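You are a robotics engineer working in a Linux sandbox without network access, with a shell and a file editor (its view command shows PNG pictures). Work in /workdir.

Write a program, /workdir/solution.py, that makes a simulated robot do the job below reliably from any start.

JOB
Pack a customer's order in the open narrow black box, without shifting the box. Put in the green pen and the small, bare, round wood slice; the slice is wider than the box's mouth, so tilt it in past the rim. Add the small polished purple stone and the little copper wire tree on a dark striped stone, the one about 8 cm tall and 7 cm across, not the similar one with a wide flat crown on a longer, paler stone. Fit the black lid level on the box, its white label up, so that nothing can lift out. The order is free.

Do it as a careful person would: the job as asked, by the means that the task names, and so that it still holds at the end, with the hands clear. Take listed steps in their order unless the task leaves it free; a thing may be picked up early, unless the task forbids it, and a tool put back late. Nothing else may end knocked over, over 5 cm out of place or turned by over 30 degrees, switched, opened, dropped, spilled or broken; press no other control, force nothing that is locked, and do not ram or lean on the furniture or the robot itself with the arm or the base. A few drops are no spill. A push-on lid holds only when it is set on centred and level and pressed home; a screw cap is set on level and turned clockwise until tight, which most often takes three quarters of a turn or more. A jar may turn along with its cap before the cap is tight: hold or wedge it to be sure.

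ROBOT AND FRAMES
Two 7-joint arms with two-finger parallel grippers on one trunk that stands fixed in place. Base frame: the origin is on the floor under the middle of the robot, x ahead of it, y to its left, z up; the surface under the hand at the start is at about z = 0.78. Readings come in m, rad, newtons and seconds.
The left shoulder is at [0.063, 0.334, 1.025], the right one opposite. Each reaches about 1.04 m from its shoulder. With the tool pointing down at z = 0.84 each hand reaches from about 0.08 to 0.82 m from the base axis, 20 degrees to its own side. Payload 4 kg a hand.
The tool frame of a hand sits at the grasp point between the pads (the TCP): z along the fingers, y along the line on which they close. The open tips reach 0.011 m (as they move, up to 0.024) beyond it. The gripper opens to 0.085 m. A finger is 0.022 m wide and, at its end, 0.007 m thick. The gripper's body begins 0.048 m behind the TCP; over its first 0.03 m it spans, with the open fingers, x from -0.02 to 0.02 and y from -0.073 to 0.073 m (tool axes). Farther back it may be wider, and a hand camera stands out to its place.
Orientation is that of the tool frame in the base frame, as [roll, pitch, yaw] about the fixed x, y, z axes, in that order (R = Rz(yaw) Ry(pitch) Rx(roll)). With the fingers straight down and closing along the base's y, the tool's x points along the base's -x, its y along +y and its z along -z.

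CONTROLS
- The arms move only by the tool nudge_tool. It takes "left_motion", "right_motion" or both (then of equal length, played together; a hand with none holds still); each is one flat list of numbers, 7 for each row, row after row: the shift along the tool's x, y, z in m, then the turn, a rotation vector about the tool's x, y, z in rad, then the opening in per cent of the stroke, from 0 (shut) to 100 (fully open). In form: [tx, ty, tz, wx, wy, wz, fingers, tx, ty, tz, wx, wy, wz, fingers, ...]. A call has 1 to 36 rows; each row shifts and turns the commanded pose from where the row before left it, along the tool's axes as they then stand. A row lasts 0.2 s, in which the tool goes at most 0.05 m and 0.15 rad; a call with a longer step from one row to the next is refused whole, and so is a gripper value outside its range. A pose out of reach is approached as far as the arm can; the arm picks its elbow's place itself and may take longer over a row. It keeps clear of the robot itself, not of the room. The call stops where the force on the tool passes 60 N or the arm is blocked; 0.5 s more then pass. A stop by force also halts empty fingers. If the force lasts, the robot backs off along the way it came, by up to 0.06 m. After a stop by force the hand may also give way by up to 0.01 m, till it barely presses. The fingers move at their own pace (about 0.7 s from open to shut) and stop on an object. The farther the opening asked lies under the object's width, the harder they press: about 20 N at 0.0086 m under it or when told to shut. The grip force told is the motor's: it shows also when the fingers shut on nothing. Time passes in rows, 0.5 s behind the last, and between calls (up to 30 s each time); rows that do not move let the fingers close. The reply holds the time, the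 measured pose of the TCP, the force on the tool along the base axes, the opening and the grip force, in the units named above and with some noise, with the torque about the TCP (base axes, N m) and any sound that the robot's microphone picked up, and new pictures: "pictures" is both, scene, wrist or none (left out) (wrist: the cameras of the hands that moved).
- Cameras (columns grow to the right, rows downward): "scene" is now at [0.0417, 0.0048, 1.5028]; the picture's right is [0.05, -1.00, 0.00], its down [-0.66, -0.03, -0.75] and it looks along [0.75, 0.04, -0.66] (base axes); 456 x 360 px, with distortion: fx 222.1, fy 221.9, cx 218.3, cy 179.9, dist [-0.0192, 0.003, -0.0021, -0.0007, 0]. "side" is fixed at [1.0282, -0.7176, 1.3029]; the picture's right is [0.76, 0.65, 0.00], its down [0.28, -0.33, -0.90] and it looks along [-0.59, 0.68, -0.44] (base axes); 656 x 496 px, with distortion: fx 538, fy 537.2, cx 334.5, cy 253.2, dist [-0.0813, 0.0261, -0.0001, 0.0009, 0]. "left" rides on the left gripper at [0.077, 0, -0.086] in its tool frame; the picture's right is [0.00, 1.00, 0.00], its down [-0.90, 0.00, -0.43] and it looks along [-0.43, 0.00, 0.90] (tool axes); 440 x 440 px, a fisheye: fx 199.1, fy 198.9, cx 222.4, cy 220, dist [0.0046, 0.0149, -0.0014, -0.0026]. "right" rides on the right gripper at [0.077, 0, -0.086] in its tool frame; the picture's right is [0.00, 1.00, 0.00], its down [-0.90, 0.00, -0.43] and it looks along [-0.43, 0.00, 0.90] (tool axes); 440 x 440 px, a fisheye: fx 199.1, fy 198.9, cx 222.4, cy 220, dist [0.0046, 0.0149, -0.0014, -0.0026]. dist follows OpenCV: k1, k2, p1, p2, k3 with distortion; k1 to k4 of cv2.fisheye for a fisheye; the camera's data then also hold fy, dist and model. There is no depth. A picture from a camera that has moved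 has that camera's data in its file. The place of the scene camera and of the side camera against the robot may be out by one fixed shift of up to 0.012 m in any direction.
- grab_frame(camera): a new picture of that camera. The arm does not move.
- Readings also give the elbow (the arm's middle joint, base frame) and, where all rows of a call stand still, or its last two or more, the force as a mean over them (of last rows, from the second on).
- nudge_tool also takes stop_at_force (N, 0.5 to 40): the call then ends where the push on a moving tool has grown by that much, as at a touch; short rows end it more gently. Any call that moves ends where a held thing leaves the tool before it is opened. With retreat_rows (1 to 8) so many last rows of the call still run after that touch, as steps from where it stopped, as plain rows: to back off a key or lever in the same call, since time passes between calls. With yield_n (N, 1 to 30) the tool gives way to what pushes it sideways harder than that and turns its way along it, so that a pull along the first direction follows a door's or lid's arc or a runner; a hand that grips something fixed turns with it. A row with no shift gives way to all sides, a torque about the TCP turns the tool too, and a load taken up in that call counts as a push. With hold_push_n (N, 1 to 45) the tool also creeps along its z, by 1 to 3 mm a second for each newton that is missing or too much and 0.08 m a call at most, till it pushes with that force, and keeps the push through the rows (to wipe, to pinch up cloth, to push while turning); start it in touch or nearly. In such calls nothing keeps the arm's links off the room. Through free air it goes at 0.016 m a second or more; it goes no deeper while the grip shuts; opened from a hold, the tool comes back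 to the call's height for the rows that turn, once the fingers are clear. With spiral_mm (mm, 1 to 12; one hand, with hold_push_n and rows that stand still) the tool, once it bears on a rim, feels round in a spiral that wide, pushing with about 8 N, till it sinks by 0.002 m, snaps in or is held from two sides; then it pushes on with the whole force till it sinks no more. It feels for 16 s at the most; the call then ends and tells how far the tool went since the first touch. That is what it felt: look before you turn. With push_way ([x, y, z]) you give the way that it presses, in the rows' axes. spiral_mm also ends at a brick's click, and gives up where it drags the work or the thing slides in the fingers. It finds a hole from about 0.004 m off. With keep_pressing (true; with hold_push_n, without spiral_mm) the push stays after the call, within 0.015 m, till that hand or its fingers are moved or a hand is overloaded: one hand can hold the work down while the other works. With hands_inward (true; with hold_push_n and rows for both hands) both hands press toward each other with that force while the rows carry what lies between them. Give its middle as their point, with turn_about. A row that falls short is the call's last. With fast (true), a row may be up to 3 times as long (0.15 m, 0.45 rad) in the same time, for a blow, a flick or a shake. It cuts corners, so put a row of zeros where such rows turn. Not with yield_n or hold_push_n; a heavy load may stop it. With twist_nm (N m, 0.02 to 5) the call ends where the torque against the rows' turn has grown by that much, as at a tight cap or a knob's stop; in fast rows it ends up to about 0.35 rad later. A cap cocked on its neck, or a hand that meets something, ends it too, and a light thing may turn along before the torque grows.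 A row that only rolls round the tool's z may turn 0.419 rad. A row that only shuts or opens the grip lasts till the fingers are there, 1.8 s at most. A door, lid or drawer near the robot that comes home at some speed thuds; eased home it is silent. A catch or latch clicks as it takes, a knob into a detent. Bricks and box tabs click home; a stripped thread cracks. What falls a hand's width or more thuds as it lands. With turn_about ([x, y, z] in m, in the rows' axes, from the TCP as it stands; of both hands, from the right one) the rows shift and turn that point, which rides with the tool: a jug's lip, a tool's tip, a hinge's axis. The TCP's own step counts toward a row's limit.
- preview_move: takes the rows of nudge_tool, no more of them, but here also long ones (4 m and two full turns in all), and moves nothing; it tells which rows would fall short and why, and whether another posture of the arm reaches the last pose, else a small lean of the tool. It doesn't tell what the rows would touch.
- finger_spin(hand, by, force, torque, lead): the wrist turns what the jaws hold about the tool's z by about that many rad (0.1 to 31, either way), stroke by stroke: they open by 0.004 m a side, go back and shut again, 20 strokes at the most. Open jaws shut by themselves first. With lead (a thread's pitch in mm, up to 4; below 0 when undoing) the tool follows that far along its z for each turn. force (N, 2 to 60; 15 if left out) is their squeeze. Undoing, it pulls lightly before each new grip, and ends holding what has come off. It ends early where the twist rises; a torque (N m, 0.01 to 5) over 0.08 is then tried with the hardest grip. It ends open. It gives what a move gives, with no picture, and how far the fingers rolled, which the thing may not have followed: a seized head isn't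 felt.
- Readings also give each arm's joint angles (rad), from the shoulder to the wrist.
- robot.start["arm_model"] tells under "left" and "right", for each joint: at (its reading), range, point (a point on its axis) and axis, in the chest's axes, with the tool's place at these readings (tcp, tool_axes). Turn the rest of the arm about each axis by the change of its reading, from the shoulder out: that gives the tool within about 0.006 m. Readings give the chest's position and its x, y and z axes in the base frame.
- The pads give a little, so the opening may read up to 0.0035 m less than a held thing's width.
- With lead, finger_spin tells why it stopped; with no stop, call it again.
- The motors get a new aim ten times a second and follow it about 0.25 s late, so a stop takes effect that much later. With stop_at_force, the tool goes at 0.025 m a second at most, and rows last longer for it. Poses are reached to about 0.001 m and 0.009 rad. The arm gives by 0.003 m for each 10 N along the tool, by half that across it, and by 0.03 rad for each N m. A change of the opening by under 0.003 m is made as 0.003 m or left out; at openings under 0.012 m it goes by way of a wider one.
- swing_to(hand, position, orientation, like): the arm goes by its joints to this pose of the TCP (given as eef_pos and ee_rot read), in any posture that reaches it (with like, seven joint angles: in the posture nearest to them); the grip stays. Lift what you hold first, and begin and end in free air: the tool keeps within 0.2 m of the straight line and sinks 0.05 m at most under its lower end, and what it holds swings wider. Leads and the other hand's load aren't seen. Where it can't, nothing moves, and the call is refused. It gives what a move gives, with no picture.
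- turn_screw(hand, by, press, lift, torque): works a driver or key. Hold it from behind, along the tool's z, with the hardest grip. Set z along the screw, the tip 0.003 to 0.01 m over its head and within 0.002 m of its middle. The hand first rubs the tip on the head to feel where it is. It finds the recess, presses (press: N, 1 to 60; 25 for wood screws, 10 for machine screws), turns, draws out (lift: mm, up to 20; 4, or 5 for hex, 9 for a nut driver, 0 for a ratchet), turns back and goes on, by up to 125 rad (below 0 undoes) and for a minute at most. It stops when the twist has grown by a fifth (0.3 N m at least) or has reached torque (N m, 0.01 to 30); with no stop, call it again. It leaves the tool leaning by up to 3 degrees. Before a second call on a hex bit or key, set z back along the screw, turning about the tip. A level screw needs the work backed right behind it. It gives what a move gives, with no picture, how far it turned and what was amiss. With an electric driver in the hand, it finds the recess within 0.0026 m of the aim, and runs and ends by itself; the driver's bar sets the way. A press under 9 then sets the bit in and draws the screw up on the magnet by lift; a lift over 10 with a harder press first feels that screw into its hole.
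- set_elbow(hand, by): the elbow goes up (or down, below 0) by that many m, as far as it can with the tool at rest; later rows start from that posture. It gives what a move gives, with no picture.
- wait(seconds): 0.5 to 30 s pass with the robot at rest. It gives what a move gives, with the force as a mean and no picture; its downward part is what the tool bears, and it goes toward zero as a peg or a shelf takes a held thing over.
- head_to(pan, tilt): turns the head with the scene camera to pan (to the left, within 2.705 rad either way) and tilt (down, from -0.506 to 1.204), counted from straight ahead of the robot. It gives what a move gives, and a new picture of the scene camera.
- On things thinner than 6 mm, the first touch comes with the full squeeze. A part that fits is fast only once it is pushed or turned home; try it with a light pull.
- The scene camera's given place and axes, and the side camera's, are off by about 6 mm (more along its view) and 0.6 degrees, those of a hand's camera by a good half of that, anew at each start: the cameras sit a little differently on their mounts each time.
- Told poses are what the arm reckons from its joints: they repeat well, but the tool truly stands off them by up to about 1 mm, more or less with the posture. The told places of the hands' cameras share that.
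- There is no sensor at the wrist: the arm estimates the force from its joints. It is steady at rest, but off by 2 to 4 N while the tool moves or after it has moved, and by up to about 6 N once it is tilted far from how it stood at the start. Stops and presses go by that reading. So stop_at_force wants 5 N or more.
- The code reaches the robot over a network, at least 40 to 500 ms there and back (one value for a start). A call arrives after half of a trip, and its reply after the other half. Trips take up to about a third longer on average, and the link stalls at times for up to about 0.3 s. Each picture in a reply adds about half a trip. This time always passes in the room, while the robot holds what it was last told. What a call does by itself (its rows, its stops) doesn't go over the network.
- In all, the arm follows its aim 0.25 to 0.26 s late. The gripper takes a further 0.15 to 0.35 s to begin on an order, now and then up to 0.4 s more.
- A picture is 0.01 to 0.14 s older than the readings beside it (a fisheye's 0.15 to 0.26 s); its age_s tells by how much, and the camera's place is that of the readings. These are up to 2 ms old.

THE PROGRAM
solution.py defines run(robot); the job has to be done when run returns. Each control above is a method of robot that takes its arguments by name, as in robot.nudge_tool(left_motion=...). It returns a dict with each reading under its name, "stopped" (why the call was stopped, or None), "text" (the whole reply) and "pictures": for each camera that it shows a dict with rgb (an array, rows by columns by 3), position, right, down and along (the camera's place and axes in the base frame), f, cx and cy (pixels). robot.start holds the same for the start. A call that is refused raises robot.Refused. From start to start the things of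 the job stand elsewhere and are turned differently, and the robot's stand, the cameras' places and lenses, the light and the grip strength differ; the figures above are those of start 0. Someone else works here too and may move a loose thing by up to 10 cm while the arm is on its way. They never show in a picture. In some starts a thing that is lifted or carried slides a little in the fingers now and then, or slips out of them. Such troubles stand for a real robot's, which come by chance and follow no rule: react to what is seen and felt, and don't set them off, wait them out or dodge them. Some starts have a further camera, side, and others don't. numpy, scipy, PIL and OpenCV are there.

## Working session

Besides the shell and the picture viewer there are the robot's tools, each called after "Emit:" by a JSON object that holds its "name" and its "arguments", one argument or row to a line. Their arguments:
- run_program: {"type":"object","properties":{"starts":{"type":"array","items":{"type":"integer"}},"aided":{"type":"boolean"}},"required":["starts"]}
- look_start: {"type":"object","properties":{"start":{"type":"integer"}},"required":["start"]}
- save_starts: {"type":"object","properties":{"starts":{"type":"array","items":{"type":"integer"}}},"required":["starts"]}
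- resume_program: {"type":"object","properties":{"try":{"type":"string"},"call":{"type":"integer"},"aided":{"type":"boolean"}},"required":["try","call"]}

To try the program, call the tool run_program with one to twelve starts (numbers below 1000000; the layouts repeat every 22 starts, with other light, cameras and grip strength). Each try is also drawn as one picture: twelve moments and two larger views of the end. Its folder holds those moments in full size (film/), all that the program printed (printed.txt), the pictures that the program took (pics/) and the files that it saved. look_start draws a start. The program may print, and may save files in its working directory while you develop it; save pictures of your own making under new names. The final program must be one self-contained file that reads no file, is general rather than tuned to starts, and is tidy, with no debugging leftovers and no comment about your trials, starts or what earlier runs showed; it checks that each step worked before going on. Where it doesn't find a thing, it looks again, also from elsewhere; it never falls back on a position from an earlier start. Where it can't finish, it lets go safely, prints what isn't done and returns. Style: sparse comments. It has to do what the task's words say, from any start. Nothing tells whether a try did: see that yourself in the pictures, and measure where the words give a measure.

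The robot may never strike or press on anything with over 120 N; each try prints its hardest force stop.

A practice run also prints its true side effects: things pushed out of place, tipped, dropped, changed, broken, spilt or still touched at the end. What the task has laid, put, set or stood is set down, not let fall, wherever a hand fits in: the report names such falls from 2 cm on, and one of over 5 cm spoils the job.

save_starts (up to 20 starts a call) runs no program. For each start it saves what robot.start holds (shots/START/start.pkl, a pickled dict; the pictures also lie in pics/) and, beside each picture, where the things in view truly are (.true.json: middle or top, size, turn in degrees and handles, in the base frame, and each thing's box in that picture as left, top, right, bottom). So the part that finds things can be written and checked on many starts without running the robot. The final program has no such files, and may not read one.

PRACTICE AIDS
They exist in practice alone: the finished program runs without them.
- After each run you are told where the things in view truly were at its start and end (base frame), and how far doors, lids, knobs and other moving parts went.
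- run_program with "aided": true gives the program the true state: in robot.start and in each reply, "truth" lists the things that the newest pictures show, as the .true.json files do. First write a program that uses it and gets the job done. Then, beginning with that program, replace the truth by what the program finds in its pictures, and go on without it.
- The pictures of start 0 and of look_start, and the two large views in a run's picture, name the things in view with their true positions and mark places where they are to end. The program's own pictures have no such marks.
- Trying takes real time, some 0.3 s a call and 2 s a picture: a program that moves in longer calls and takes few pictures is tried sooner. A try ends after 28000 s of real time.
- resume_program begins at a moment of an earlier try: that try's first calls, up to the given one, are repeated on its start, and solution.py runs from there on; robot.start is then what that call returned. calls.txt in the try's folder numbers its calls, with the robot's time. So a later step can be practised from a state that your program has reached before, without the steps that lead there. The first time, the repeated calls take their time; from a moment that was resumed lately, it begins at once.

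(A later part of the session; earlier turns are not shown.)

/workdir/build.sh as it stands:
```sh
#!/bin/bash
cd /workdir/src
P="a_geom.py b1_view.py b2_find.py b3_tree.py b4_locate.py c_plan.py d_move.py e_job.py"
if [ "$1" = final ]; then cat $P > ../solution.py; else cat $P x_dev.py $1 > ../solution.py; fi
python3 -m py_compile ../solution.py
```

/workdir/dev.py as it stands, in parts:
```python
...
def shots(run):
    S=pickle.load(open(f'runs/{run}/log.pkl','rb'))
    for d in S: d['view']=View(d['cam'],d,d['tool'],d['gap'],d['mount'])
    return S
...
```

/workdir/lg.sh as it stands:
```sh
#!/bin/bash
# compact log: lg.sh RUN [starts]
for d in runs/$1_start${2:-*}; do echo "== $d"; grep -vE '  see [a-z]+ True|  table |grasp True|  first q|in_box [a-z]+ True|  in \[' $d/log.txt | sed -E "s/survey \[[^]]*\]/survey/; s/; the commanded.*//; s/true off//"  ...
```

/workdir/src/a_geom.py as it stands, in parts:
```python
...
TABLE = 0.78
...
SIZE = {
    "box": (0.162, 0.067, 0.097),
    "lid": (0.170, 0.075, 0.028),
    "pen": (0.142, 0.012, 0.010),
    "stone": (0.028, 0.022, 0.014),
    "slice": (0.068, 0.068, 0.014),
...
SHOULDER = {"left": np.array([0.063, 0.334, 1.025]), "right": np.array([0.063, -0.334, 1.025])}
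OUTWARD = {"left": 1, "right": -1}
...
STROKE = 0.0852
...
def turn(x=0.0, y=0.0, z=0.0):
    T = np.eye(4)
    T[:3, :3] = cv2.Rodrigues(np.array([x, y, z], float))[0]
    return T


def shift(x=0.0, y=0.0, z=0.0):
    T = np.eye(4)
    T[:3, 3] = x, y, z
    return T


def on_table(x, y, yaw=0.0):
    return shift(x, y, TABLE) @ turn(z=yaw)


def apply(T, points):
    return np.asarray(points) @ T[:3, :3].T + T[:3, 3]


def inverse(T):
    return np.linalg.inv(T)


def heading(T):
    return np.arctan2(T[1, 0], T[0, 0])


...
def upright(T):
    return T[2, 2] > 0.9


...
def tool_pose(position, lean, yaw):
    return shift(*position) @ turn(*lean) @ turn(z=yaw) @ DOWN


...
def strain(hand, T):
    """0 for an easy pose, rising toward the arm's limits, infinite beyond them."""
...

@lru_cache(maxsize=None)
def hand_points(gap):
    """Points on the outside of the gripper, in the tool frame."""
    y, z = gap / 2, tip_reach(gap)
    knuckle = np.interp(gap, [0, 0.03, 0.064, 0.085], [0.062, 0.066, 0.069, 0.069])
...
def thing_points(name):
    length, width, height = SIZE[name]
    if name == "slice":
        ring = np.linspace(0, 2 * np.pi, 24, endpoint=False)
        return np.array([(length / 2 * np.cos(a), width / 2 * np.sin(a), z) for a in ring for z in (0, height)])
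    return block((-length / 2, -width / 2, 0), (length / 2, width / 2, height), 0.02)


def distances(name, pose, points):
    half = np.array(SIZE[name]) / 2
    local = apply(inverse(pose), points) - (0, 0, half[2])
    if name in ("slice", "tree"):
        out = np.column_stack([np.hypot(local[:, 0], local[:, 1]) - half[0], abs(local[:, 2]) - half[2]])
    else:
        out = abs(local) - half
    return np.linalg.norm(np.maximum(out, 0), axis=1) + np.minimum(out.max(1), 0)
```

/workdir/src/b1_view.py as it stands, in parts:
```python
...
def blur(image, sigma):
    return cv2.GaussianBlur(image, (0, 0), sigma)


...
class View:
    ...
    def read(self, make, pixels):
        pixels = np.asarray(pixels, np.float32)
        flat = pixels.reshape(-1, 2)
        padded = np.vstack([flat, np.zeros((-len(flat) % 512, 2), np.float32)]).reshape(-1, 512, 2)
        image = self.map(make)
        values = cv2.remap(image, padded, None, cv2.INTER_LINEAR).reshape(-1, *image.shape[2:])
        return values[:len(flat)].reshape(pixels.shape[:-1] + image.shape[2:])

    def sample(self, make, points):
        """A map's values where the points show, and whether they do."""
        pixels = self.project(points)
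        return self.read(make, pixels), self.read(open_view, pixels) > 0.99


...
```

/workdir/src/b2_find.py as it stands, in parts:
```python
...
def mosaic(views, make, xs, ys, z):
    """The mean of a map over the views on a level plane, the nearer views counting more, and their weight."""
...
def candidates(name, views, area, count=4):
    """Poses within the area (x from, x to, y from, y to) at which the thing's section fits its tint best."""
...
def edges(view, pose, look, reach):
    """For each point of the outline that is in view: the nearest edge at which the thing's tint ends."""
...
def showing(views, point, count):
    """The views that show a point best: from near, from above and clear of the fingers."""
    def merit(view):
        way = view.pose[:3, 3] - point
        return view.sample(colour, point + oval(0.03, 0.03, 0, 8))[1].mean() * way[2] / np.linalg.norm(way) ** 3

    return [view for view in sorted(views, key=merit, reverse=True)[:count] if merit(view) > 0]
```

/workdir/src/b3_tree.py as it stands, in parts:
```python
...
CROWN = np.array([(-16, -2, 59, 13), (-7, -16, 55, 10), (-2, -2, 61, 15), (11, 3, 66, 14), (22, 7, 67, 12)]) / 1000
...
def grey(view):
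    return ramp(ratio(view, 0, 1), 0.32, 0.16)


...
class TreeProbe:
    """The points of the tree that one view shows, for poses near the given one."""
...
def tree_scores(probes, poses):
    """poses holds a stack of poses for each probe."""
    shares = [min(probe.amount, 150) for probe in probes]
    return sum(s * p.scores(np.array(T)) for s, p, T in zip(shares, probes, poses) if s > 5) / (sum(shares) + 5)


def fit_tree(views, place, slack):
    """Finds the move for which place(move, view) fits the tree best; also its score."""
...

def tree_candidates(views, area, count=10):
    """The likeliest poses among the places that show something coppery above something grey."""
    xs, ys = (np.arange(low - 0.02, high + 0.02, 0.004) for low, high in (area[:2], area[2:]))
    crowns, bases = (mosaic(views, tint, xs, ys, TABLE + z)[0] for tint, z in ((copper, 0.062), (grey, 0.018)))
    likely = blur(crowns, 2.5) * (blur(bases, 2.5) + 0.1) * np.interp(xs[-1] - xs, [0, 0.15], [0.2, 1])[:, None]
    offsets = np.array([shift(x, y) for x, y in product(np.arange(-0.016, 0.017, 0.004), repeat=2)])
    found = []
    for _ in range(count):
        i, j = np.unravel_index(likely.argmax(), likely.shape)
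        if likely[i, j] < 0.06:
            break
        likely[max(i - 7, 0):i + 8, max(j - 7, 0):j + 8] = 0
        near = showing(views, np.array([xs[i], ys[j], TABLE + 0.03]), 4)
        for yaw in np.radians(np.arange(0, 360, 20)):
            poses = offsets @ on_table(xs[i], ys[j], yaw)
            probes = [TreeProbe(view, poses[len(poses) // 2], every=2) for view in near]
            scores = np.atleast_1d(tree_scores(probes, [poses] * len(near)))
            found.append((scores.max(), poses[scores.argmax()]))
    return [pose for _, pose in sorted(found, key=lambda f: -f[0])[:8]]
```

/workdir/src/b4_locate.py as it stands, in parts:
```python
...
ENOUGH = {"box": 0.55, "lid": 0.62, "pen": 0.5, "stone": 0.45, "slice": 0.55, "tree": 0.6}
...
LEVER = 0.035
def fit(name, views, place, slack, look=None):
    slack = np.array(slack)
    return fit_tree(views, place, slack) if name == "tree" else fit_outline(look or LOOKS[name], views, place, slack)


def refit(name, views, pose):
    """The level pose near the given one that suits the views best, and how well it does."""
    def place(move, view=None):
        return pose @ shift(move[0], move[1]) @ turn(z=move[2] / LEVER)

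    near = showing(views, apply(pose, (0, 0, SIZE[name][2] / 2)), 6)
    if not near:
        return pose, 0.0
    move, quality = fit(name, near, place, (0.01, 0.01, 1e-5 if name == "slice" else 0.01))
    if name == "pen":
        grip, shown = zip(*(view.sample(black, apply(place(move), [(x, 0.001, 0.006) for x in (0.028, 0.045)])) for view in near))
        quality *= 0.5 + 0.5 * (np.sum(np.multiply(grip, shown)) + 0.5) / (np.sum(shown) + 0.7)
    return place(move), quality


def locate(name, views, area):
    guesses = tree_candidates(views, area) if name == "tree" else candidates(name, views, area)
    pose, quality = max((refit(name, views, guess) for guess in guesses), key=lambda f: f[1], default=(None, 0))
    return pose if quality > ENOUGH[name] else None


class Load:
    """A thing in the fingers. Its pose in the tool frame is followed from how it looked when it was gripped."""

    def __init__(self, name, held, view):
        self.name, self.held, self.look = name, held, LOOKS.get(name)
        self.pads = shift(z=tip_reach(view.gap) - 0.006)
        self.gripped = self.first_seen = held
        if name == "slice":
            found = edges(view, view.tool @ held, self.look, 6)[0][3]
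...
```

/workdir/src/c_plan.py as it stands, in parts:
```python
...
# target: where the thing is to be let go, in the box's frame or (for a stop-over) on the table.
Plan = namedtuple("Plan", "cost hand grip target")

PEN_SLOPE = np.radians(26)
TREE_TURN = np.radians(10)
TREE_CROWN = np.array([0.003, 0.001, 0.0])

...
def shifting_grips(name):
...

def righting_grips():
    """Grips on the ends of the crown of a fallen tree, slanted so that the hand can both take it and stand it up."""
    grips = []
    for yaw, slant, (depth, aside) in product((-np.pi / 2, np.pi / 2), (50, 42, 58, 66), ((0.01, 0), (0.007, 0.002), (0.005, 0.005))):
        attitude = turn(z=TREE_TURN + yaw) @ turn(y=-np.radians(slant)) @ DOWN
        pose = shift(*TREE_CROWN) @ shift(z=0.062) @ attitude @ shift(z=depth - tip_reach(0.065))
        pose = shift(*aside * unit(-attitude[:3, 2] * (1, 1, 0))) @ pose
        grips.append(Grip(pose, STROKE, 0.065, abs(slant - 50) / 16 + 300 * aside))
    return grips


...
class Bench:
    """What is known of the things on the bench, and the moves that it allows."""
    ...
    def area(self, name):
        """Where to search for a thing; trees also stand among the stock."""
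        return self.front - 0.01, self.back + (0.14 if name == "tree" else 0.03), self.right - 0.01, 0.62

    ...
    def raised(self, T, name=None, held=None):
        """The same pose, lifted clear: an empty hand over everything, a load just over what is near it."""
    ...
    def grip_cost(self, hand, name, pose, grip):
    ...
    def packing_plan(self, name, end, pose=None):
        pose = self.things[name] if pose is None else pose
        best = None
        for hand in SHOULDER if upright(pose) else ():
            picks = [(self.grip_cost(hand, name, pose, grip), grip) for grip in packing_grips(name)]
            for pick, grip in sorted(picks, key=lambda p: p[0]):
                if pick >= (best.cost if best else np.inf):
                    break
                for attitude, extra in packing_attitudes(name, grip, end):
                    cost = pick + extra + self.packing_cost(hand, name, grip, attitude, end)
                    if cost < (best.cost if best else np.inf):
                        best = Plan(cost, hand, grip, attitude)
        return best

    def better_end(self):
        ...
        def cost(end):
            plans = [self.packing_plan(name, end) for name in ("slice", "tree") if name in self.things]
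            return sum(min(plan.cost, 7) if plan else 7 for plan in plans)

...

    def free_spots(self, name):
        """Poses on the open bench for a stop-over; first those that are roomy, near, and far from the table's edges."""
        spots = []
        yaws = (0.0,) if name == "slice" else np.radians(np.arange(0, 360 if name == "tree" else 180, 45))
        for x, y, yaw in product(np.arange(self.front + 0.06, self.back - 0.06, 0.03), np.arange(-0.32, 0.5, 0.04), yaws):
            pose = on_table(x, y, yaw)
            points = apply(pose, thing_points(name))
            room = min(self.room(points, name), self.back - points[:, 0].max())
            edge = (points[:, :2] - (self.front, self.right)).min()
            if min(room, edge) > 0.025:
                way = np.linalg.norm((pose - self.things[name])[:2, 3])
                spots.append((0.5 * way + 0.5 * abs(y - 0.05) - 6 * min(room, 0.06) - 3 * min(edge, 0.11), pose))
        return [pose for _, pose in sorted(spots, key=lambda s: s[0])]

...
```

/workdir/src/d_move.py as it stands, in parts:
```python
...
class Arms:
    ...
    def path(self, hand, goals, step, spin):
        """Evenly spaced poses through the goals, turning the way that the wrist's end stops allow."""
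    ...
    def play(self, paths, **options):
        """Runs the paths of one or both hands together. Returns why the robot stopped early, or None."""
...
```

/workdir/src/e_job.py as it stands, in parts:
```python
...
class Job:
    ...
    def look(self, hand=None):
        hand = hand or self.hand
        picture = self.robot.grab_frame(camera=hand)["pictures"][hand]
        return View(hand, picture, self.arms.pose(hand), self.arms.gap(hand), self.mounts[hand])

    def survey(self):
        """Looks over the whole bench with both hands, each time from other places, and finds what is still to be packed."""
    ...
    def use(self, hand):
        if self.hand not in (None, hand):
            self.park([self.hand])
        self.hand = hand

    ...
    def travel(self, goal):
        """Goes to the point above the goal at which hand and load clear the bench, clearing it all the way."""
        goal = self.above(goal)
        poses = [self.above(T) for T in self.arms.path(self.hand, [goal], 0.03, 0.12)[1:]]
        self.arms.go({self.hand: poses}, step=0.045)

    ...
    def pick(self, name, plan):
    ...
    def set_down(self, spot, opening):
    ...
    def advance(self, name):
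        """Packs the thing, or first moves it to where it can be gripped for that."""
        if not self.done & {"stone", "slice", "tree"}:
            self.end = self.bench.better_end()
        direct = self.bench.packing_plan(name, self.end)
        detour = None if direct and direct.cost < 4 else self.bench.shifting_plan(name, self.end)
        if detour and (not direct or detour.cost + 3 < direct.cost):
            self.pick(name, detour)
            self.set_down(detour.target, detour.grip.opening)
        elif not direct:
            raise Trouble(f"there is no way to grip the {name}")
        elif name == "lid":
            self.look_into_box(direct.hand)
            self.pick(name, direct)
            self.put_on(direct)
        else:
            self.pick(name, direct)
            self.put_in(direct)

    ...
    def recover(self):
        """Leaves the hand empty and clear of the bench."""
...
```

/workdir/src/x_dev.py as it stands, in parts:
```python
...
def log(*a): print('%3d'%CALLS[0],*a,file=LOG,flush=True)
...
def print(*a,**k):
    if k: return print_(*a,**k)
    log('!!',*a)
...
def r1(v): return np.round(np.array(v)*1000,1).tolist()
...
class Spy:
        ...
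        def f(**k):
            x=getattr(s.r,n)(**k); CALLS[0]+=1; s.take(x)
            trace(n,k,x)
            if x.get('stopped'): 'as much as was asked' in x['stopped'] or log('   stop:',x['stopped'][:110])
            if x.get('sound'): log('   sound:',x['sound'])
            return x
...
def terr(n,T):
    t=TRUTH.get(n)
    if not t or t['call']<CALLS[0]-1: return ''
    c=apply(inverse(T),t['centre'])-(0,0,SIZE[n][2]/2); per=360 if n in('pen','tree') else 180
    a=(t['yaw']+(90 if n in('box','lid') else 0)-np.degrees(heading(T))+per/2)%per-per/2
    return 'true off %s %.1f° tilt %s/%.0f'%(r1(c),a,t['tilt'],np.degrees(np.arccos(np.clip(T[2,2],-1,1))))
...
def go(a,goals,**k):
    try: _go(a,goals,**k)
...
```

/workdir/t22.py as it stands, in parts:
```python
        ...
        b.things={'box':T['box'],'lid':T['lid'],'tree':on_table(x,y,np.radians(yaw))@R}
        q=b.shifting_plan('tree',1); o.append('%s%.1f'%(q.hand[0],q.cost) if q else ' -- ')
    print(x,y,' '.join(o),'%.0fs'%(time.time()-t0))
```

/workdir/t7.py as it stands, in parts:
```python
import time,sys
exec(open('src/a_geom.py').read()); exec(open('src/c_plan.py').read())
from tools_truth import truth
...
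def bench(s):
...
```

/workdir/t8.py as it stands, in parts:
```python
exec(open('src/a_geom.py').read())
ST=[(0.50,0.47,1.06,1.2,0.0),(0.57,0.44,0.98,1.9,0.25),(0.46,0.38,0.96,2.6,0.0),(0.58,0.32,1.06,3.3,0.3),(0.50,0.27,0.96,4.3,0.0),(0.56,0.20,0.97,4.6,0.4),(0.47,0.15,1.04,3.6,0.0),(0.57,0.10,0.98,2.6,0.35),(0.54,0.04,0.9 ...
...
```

```bash
cd /workdir && python3 - <<'E'
p='src/c_plan.py'; s=open(p).read()
s=s.replace('''def righting_grips():
    """Grips on the ends of the crown of a fallen tree, slanted so that the hand can both take it and stand it up."""''','''def slanted_grips(slants):
    """Grips on the ends of the crown of a fallen tree, at these angles to its trunk."""''')
s=s.replace("(50, 42, 58, 66), ((0.01","slants, ((0.01").replace("abs(slant - 50) / 16","abs(slant - slants[0]) / 16")
s=s.replace("TREE_CROWN = np","RIGHTING, TURNING = (50, 42, 58, 66), (98, 83, 113, 68, 128)\nTREE_CROWN = np")
a=s.index("    def free_spots("); 
s=s[:a]+'''    def free_spots(self, name, rest=np.eye(4)):
        """Poses on the open bench for a stop-over; first those that are roomy, near, and far from the table's edges."""
        spots = []
        yaws = (0.0,) if name == "slice" else np.radians(np.arange(0, 360 if name == "tree" else 180, 45))
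        for x, y, yaw in product(np.arange(self.front + 0.06, self.back - 0.06, 0.03), np.arange(-0.32, 0.5, 0.04), yaws):
            pose = on_table(x, y, yaw) @ rest
            points = apply(pose, thing_points(name))
            room = min(self.room(points, name), self.back - points[:, 0].max())
            edge = (points[:, :2] - (self.front, self.right)).min()
            if min(room, edge) > 0.025:
                way = np.linalg.norm((pose - self.things[name])[:2, 3])
                spots.append((0.5 * way + 0.5 * abs(y - 0.05) - 6 * min(room, 0.06) - 3 * min(edge, 0.11), pose))
        return [pose for _, pose in sorted(spots, key=lambda s: s[0])]

    def stop_over(self, name, grips, rest, onward):
        """The best move to a free spot, counting the cost that onward gives for going on from there."""
        picks = [(self.grip_cost(hand, name, self.things[name], grip), hand, grip) for hand in SHOULDER for grip in grips]
        picks = sorted((p for p in picks if p[0] < np.inf), key=lambda p: p[0])[:8]
        best, tried = NO_PLAN, 0
        for spot in self.free_spots(name, rest)[:400] if picks else ():
            cost, hand, grip = min(((c + self.grip_cost(h, name, spot, g) - g.cost, h, g) for c, h, g in picks), key=lambda p: p[0])
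            if cost < best.cost:
                cost += onward(spot) + 0.01 * tried
                best = min(best, Plan(cost, hand, grip, spot), key=lambda plan: plan.cost)
            tried += cost < np.inf
            if tried >= 40:
                break
        return best

    def shifting_plan(self, name, end):
        """A move that makes the thing easier to pack: elsewhere, or for a fallen tree, onto its foot or round."""
        def packing(spot):
            return self.packing_plan(name, end, spot).cost

        def righting(spot):
            return 2 + min(self.grip_cost(hand, name, spot, grip) for hand in SHOULDER for grip in slanted_grips(RIGHTING[:1]))

        pose = self.things[name]
        if upright(pose):
            return self.stop_over(name, shifting_grips(name), np.eye(4), packing)
        lying = shift(*-middle_of(name, pose)[:2], -TABLE) @ pose
        return min(self.stop_over(name, slanted_grips(RIGHTING), np.eye(4), packing),
                   self.stop_over(name, slanted_grips(TURNING), lying, righting), key=lambda plan: plan.cost)
'''
s=s.replace('''Plan = namedtuple("Plan", "cost hand grip target")''','''Plan = namedtuple("Plan", "cost hand grip target")
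NO_PLAN = Plan(np.inf, None, None, None)''')
s=s.replace("""        best = None
        for hand in SHOULDER if""","""        best = NO_PLAN
        for hand in SHOULDER if""").replace("(best.cost if best else np.inf)","best.cost")
s=s.replace("""            plans = [self.packing_plan(name, end) for name in ("slice", "tree") if name in self.things]
            return sum(min(plan.cost, 7) if plan else 7 for plan in plans)""","""            return sum(min(self.packing_plan(name, end).cost, 7) for name in ("slice", "tree") if name in self.things)""")
open(p,'w').write(s)

p='src/a_geom.py'; s=open(p).read()
s=s.replace('''def distances(''','''def middle_of(name, pose):
    return apply(pose, (0, 0, SIZE[name][2] / 2))


def distances(''')
open(p,'w').write(s)

p='src/b3_tree.py'; s=open(p).read()
s=s.replace('''

@lru_cache(maxsize=None)
def base_surface''','''# How a fallen tree rests: its tilt, the bearing of its upper side in its own frame, and the height of its middle.
FALLEN = [shift(z=height) @ turn(y=-np.radians(tilt)) @ turn(z=-np.radians(bearing)) @ shift(z=-SIZE["tree"][2] / 2)
          for tilt, bearing, height in ((97, -82, 0.023), (97, 98, 0.022))]


@lru_cache(maxsize=None)
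def base_surface''',1)
a=s.index("def tree_candidates")
s=s[:a]+'''def tree_candidates(views, area, rest, count):
    """The likeliest poses of a tree that rests so, among the places that show something coppery near something grey."""
    xs, ys = (np.arange(low - 0.02, high + 0.02, 0.004) for low, high in (area[:2], area[2:]))
    crown, base = apply(rest, [CROWN[2, :3], (0, 0, 0.018)])
    crowns, bases = (blur(mosaic(views, tint, xs, ys, TABLE + z)[0], 2.5) for tint, z in ((copper, crown[2]), (grey, base[2])))
    apart = 2 * int(np.linalg.norm((crown - base)[:2]) / 0.004) + 1
    likely = crowns * (cv2.dilate(bases, np.ones((apart, apart))) + 0.1) * np.interp(xs[-1] - xs, [0, 0.15], [0.2, 1])[:, None]
    offsets = np.array([shift(x, y) for x, y in product(np.arange(-0.016, 0.017, 0.004), repeat=2)])
    found = []
    for _ in range(count):
        i, j = np.unravel_index(likely.argmax(), likely.shape)
        if likely[i, j] < 0.06:
            break
        likely[max(i - 7, 0):i + 8, max(j - 7, 0):j + 8] = 0
        near = showing(views, np.array([xs[i], ys[j], TABLE + 0.03]), 4)
        for yaw in np.radians(np.arange(0, 360, 20 if upright(rest) else 12)):
            poses = offsets @ on_table(xs[i], ys[j], yaw) @ shift(*-crown[:2]) @ rest
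            probes = [TreeProbe(view, poses[len(poses) // 2], every=2) for view in near]
            scores = np.atleast_1d(tree_scores(probes, [poses] * len(near)))
            found.append((scores.max(), poses[scores.argmax()]))
    return [pose for _, pose in sorted(found, key=lambda f: -f[0])[:count]]
'''
open(p,'w').write(s)

p='src/b4_locate.py'; s=open(p).read()
a=s.index("def refit"); b=s.index("class Load")
s=s[:a]+'''def refit(name, views, pose):
    """The pose that suits the views best when the given one is slid on the table, and how well it does."""
    middle = middle_of(name, pose)

    def place(move, view=None):
        return shift(*middle + (move[0], move[1], 0)) @ turn(z=move[2] / LEVER) @ shift(*-middle) @ pose

    near = showing(views, middle, 6)
    if not near:
        return pose, 0.0
    move, quality = fit(name, near, place, (0.01, 0.01, 1e-5 if name == "slice" else 0.01))
    if name == "pen":
        grip, shown = zip(*(view.sample(black, apply(place(move), [(x, 0.001, 0.006) for x in (0.028, 0.045)])) for view in near))
        quality *= 0.5 + 0.5 * (np.sum(np.multiply(grip, shown)) + 0.5) / (np.sum(shown) + 0.7)
    return place(move), quality


def locate(name, views, area):
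    def best(guesses):
        return max((refit(name, views, guess) for guess in guesses), key=lambda f: f[1], default=(None, 0))

    pose, quality = best(tree_candidates(views, area, np.eye(4), 10) if name == "tree" else candidates(name, views, area))
    if name == "tree" and quality < ENOUGH[name] + 0.08:
        fallen = best([guess for rest in FALLEN for guess in tree_candidates(views, area, rest, 6)])
        pose, quality = max((pose, quality), fallen, key=lambda f: f[1])
    return pose if quality > ENOUGH[name] else None


'''+s[b:]
open(p,'w').write(s)

p='src/e_job.py'; s=open(p).read()
s=s.replace("""        detour = None if direct and direct.cost < 4 else self.bench.shifting_plan(name, self.end)
        if detour and (not direct or detour.cost + 3 < direct.cost):""","""        detour = NO_PLAN if direct.cost < 4 else self.bench.shifting_plan(name, self.end)
        if detour.cost + 3 < direct.cost:""").replace("elif not direct:","elif direct is NO_PLAN:")
open(p,'w').write(s)
E
sed -i "s/if q else ' -- '/+('' if upright(q.target) else 'T') if q.hand else ' -- '/; s/^for R in .*/for R in FALLEN[:1]:/" t22.py; python3 t22.py
python3 - <<'E'
import os; os.chdir('/workdir')
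from dev import *
A=[d for d in shots('018_start0') if 174<d['call']<340 and d['by']=='survey']; b=Bench(.38,.718,-.478)
for k in range(0,72,18):
    V=[d['view'] for d in A[k:k+18]]; t=time.time(); T=locate('tree',V,b.area('tree')); print(None if T is None else (middle_of('tree',T).round(4),T[2,:3].round(2),refit('tree',V,T)[1]),time.time()-t)
E
```

```text
[ 0.14 -0.98 -0.12]
0.42 0.03 r2.4T l1.3 l1.1 l2.1 r1.3 r2.2T r2.8T l2.4T l1.0 r2.5 r0.4 r0.3 9s
0.5 0.13 r1.1 l2.4T l2.8 r2.5T r2.4T r2.1T r3.5T l1.8 l0.7 l1.0 l2.7T r0.1 8s
0.65 0.15 r0.7 l3.0T l3.3T r4.1 l11.6T  --  r4.5T l4.3T l9.3T l15.1 l4.5 l3.5T 7s
0.5 -0.25 l0.9 r2.6T r2.2T r1.1 r1.1 r2.9T l5.1T r5.3T r2.2 r1.9 r0.7 l1.9 9s
0.65 -0.3 l2.0 r2.6T r1.2 r5.8T r3.8T r3.6T  --  r7.6T r9.3T r3.0T r0.5 l1.1 9s
(array([0.4212, 0.0367, 0.803 ]), array([ 0.14, -0.98, -0.12]), np.float64(0.6170306578796904)) 5.747051239013672
None 5.617706537246704
(array([0.4214, 0.0365, 0.803 ]), array([ 0.14, -0.98, -0.12]), np.float64(0.5984567314711511)) 5.777061462402344
(array([0.4211, 0.0369, 0.803 ]), array([ 0.14, -0.98, -0.12]), np.float64(0.6038005602477262)) 5.557898998260498
```

```bash
cd /workdir && cat > src/x_drop.py <<'E'

def fit6(V,centre,tilt,yaw):
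    out=[]
    for az in range(0,360,6):
        T=turn(y=-np.radians(tilt))@turn(z=-np.radians(az))@shift(z=-0.0395)
        for dy in (0,-10,10):
            U=shift(*centre)@turn(z=np.radians(yaw+dy)-heading(T))@T
            pr=[TreeProbe(v,U,every=2) for v in V]; out.append((np.atleast_1d(tree_scores(pr,[[U]]*len(pr)))[0],U))
    res=[]
    for s,T in sorted(out,key=lambda o:-o[0])[:3]:
        place=lambda m,v=None: T@shift(*m[:3])@shift(z=.02)@turn(*m[3:]/LEVER)@shift(z=-.02)
        m,q=fit_tree(V,place,np.full(6,0.004)); res.append((q,place(m)))
    return max(res,key=lambda r:r[0])
SETS=[]
def _run(robot):
    j=Job(robot); j.survey(); rng=np.random.default_rng(int(robot.start['left_eef_pos'][0]*1e4)); b=j.bench; a=j.arms
    for it in range(26):
        try:
            if j.upset: j.recover()
            robot.grab_frame(camera='scene'); t=TRUTH['tree']; c=np.array(t['centre'])
            if c[2]<0.75: break
            b.things['tree']=on_table(*c[:2],np.radians(t['yaw']))
            if t['tilt']>8:
                h='left' if c[1]>0 else 'right'; j.use(h); a.opening[h]=STROKE; V=[]
                for yaw in (1.3,2.3,3.3,4.3,5.0):
                    T=tool_pose((*c[:2],0.9),np.zeros(3),yaw*OUTWARD[h])@shift(x=-0.0)
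                    if strain(h,b.raised(T))<9: j.travel(T); V.append(j.look())
                t=TRUTH['tree']; q,T=fit6(V,t['centre'],t['tilt'],t['yaw']); up=T[2,:3]
                log('REST true tilt',t['tilt'],'zc',t['centre'][2],'fit q %.2f tilt %.0f az %.0f zc %.1f'%(q,np.degrees(np.arccos(up[2])),np.degrees(np.arctan2(up[1],up[0])),(middle_of('tree',T)[2]-TABLE)*1000),np.round(c[:2],2))
                SETS.append((T,t,[s['call'] for s in SHOTS[-len(V):]])); pickle.dump(SETS,open('sets.pkl','wb'))
                b.things['tree']=T; ENOUGH['tree']=0.45
                p=b.shifting_plan('tree',1); log('plan',p.cost,p.hand and upright(p.target))
                j.pick('tree',p); j.set_down(p.target,p.grip.opening); j.look(); log('AFTER',TRUTH['tree']['tilt'],terr('tree',p.target))
            else:
                p=b.stop_over('tree',shifting_grips('tree'),np.eye(4),lambda s:40*abs(s[0,3]-(b.front+b.back)/2)-20*min(b.room(apply(s,thing_points('tree')),'tree'),0.12)+3)
                j.pick('tree',p); g=shift(z=0.12)@p.target@inverse(j.load.held); a.go({j.hand:[shift(z=0.1)@a.pose(j.hand),g]})
                d=rng.uniform(-1,1,2)*0.03; g2=shift(*d,0)@g@turn(*rng.normal(0,0.12,3)); a.opening[j.hand]=STROKE
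                a.play({j.hand:a.path(j.hand,[g2,g2,g2],0.012,0.1)}); j.load=None; robot.wait(seconds=2); robot.grab_frame(camera='scene'); t=TRUTH['tree']
                log('DROP tilt',t['tilt'],'moved',r1(np.array(t['centre'][:2])-p.target[:2,3]))
        except Trouble as e:
            log('!!',e); j.upset=True
E
./build.sh x_drop.py
```

```text
(no output)
```

Emit:
{"name": "run_program", "arguments": {
  "starts": [4,9,2],
  "aided": true
}}

```text
start 4: the program ran to its end; ended at 177 s after 87 calls; force stops 0; side effects: none; picture: runs/019_start4/film.png
truly, at the start (base frame, m): pen middle [0.537, -0.123, 0.785], turned -94.0 degrees; black packing box middle [0.428, 0.058, 0.828], turned -7.0 degrees; small wood slice middle [0.632, -0.1, 0.787], turned -70.0 degrees; little copper tree middle [0.554, 0.038, 0.82], turned -102.0 degrees; tumbled amethyst middle [0.533, -0.262, 0.787], turned 50.0 degrees; black packing box lid middle [0.58, 0.227, 0.794], turned 136.0 degrees
truly, at the end (base frame, m): pen middle [0.537, -0.123, 0.785], turned -94.0 degrees; black packing box middle [0.418, 0.057, 0.828], turned -4.0 degrees; small wood slice middle [0.632, -0.1, 0.787], turned -70.0 degrees; little copper tree middle [0.537, -0.022, 0.801], turned -69.0 degrees; tumbled amethyst middle [0.533, -0.262, 0.787], turned 50.0 degrees; black packing box lid middle [0.58, 0.227, 0.794], turned 136.0 degrees; small bead plant middle [0.742, 0.014, 0.815], turned -90.0 degrees; garnet chip tree middle [0.762, -0.091, 0.821], turned -90.0 degrees; black chip tree middle [0.826, -0.037, 0.838], turned -90.0 degrees; amber chip tree middle [0.794, -0.169, 0.862], turned -90.0 degrees; bead lavender pot middle [0.757, -0.227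, 0.833], turned -90.0 degrees; flat copper tree middle [0.758, 0.189, 0.821], turned -90.0 degrees; bronze bead tree middle [0.848, 0.063, 0.82], turned -90.0 degrees; crooked copper tree middle [0.862, -0.112, 0.845], turned -90.0 degrees; jade carving middle [0.77, -0.308, 0.854], turned -90.0 degrees; lime bead wisteria middle [0.862, 0.156, 0.85], turned -90.0 degrees
CRASH

start 9: the program ran to its end; ended at 203 s after 96 calls; force stops 0; side effects: none; picture: runs/019_start9/film.png
truly, at the start (base frame, m): pen middle [0.5, -0.108, 0.785], turned 49.0 degrees; black packing box middle [0.425, 0.083, 0.828], turned 22.0 degrees; small wood slice middle [0.588, -0.238, 0.787], turned 170.0 degrees; little copper tree middle [0.602, 0.028, 0.82], turned 119.0 degrees; tumbled amethyst middle [0.481, -0.334, 0.787], turned -42.0 degrees; black packing box lid middle [0.559, 0.438, 0.794], turned -104.0 degrees
truly, at the end (base frame, m): pen middle [0.5, -0.108, 0.785], turned 49.0 degrees; black packing box middle [0.425, 0.083, 0.828], turned 22.0 degrees; small wood slice middle [0.588, -0.238, 0.787], turned 170.0 degrees; little copper tree middle [0.56, 0.263, 0.811], turned 38.0 degrees; tumbled amethyst middle [0.481, -0.334, 0.787], turned -42.0 degrees; black packing box lid middle [0.559, 0.438, 0.794], turned -104.0 degrees; trailing bead plant middle [0.753, 0.253, 0.837], turned -90.0 degrees; flat copper tree middle [0.758, 0.139, 0.821], turned -90.0 degrees; lacy copper tree middle [0.801, 0.361, 0.846], turned -90.0 degrees; mixed chip tree middle [0.86, 0.233, 0.843], turned -90.0 degrees; olive pebble tree middle [0.889, 0.334, 0.85], turned -90.0 degrees; lime bead wisteria middle [0.862, 0.106, 0.85], turned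 -90.0 degrees; small bead plant middle [0.742, -0.036, 0.815], turned -90.0 degrees; bronze bead tree middle [0.848, 0.013, 0.82], turned -90.0 degrees; bare wire tree middle [0.959, 0.19, 0.881], turned -90.0 degrees; tree pendant in its resin mould middle [0.755, 0.605, 0.786], turned -90.0 degrees
CRASH

start 2: the program ran to its end; ended at 399 s after 203 calls; force stops 0; side effects: none; picture: runs/019_start2/film.png
truly, at the start (base frame, m): pen middle [0.434, -0.027, 0.785], turned 31.0 degrees; black packing box middle [0.55, 0.05, 0.828], turned 0.0 degrees; small wood slice middle [0.639, -0.023, 0.787], turned -75.0 degrees; little copper tree middle [0.666, 0.094, 0.82], turned -141.0 degrees; tumbled amethyst middle [0.454, -0.404, 0.787], turned -37.0 degrees; black packing box lid middle [0.458, 0.254, 0.794], turned 9.0 degrees; trailing bead plant middle [0.753, 0.253, 0.837], turned -90.0 degrees
truly, at the end (base frame, m): pen middle [0.434, -0.027, 0.785], turned 31.0 degrees; black packing box middle [0.551, 0.057, 0.828], turned -1.0 degrees; small wood slice middle [0.639, -0.023, 0.787], turned -75.0 degrees; little copper tree middle [0.513, 0.448, 0.811], turned 82.0 degrees; tumbled amethyst middle [0.454, -0.404, 0.787], turned -37.0 degrees; black packing box lid middle [0.458, 0.254, 0.794], turned 9.0 degrees; lacy copper tree middle [0.801, 0.361, 0.846], turned -90.0 degrees; tree pendant in its resin mould middle [0.755, 0.605, 0.786], turned -90.0 degrees; trailing bead plant middle [0.753, 0.253, 0.837], turned -90.0 degrees; olive pebble tree middle [0.889, 0.334, 0.85], turned -90.0 degrees; half-twisted copper tree middle [0.86, 0.595, 0.845], turned -90.0 degrees; pliers middle [0.821, 0.682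, 0.788], turned 0.0 degrees; flat copper tree middle [0.758, 0.139, 0.821], turned -90.0 degrees; mixed chip tree middle [0.86, 0.233, 0.843], turned -90.0 degrees
CRASH
```

```bash
cd /workdir && ./lg.sh 019 | grep -vE '^ +(File|~|\^|[a-z])|survey|Traceback' ; for s in 4 9 2; do tail -4 runs/019_start$s/log.txt | head -3; done
```

```text
== runs/019_start2
 30 PICK tree left cost 2.9 via end 1 [0.666 0.094] lean 12 w 0.045
 43 DROP tilt 92 moved [-87.0, 91.0]
 55 REST true tilt 92 zc 0.801 fit q 0.78 tilt 90 az 123 zc 21.5 [ 0.48 -0.07]
 55 plan 5.3571512660575 False
 55 PICK tree left cost 5.4 via end 1 [ 0.492 -0.105] lean 98 w 0.065
 67   inhand True q 0.66 gap 0.0648 slid [3.0, -1.9, -0.1] 16.2°  [1.6, -15.3, 4.0] -8.5° tilt 63/78
 68 !! the tree did not reach the table
 71   inhand True q 0.68 gap 0.0648 slid [-4.9, -1.0, 7.1] 12.3°  [-1.0, -6.6, -3.8] -7.9° tilt 13/6
 72 !! the tree did not reach the table
 76   inhand True q 0.63 gap 0.0643 slid [0.4, -4.0, 5.9] 16.0°  [2.2, -8.4, 3.4] -12.0° tilt 70/87
 77   release tree bottom -21.8 gap 0.0643
 93 REST true tilt 92 zc 0.801 fit q 0.79 tilt 90 az 123 zc 21.5 [ 0.47 -0.07]
 93 plan 7.1324629959119346 False
 93 PICK tree left cost 7.1 via end 1 [ 0.483 -0.108] lean 98 w 0.065
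105   inhand True q 0.68 gap 0.0640 slid [0.9, -2.6, 6.1] 14.3°  [1.0, -8.9, 4.2] -15.7° tilt 62/82
106   release tree bottom -22.7 gap 0.064
109 AFTER 92  [0.7, -0.1, 0.9] -6.9° tilt 92/90
120 REST true tilt 92 zc 0.801 fit q 0.77 tilt 91 az 119 zc 20.2 [0.56 0.44]
120 plan 2.0241804667475223 True
120 PICK tree left cost 2.0 via end 1 [0.588 0.47 ] lean 50 w 0.065
131   inhand True q 0.77 gap 0.0640 slid [-8.3, -3.2, 7.1] 18.2°  [-0.8, 2.1, 1.6] -10.1° tilt 21/18
132   release tree bottom -0.7 gap 0.064
135 AFTER 0  [-3.0, 1.0, 0.5] -11.0° tilt 0/0
136 PICK tree left cost 3.4 via end 1 [0.589 0.321] lean 0 w 0.065
150 DROP tilt 0 moved [12.0, 52.0]
151 PICK tree left cost 3.3 via end 1 [0.604 0.372] lean 0 w 0.065
164 DROP tilt 0 moved [19.0, 58.0]
165 PICK tree left cost 3.2 via end 1 [0.611 0.418] lean 0 w 0.065
178 DROP tilt 0 moved [-12.0, 41.0]
179 PICK tree left cost 2.4 via end 1 [0.58  0.441] lean 0 w 0.065
192 DROP tilt 80 moved [-49.0, 48.0]
203 REST true tilt 80 zc 0.811 fit q 0.78 tilt 81 az -163 zc 30.6 [0.51 0.45]
203 plan inf None
TypeError: 'NoneType' object is not subscriptable

== runs/019_start4
 31 PICK tree right cost 2.3 via end 1 [0.554 0.038] lean 0 w 0.065
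 44 DROP tilt 82 moved [-19.0, -43.0]
 56 REST true tilt 82 zc 0.808 fit q 0.76 tilt 83 az 78 zc 27.3 [ 0.54 -0.  ]
 56 plan 2.155813089193914 False
 56 PICK tree left cost 2.2 via end 1 [0.58 0.01] lean 98 w 0.065
 68   inhand True q 0.64 gap 0.0653 slid [4.3, -1.8, 1.3] 14.3°  [-0.5, -12.3, 8.9] -5.2° tilt 43/68
 69 !! the tree did not reach the table
 72   inhand True q 0.76 gap 0.0653 slid [-4.4, -0.2, 15.2] 38.2°  [-4.2, 1.5, 1.1] -4.8° tilt 58/59
 73   release tree bottom -7.9 gap 0.0648
 87 REST true tilt 92 zc 0.801 fit q 0.73 tilt 90 az 124 zc 21.2 [ 0.54 -0.02]
 87 plan inf None
TypeError: 'NoneType' object is not subscriptable

== runs/019_start9
 30 PICK tree left cost 3.1 via end 1 [0.602 0.028] lean 0 w 0.065
 43 DROP tilt 0 moved [4.0, 61.0]
 44 PICK tree left cost 2.5 via end 1 [0.594 0.181] lean 0 w 0.065
 57 DROP tilt 0 moved [8.0, 68.0]
 58 PICK tree left cost 2.0 via end 1 [0.568 0.188] lean 0 w 0.065
 71 DROP tilt 0 moved [11.0, 22.0]
 72 PICK tree left cost 2.1 via end 1 [0.571 0.182] lean 0 w 0.065
 85 DROP tilt 80 moved [-0.0, 103.0]
 96 REST true tilt 80 zc 0.811 fit q 0.81 tilt 81 az -162 zc 31.1 [0.56 0.26]
 96 plan inf None
TypeError: 'NoneType' object is not subscriptable

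    wrapm(Job,'pick',before=lambda j,n,p:log('PICK',n,p.hand,'cost %.1f'%p.cost,'via' if p.target[2,3]>0.5 else 'direct','end',j.end,np.round(j.bench.things[n][:2,3],3),'lean %.0f'%np.degrees(np.arccos(-p.grip.pose[2,2])),'w',p.grip.width))
                                                                                         ~~~~~~~~^^^^^
TypeError: 'NoneType' object is not subscriptable
    wrapm(Job,'pick',before=lambda j,n,p:log('PICK',n,p.hand,'cost %.1f'%p.cost,'via' if p.target[2,3]>0.5 else 'direct','end',j.end,np.round(j.bench.things[n][:2,3],3),'lean %.0f'%np.degrees(np.arccos(-p.grip.pose[2,2])),'w',p.grip.width))
                                                                                         ~~~~~~~~^^^^^
TypeError: 'NoneType' object is not subscriptable
    wrapm(Job,'pick',before=lambda j,n,p:log('PICK',n,p.hand,'cost %.1f'%p.cost,'via' if p.target[2,3]>0.5 else 'direct','end',j.end,np.round(j.bench.things[n][:2,3],3),'lean %.0f'%np.degrees(np.arccos(-p.grip.pose[2,2])),'w',p.grip.width))
                                                                                         ~~~~~~~~^^^^^
TypeError: 'NoneType' object is not subscriptable
```

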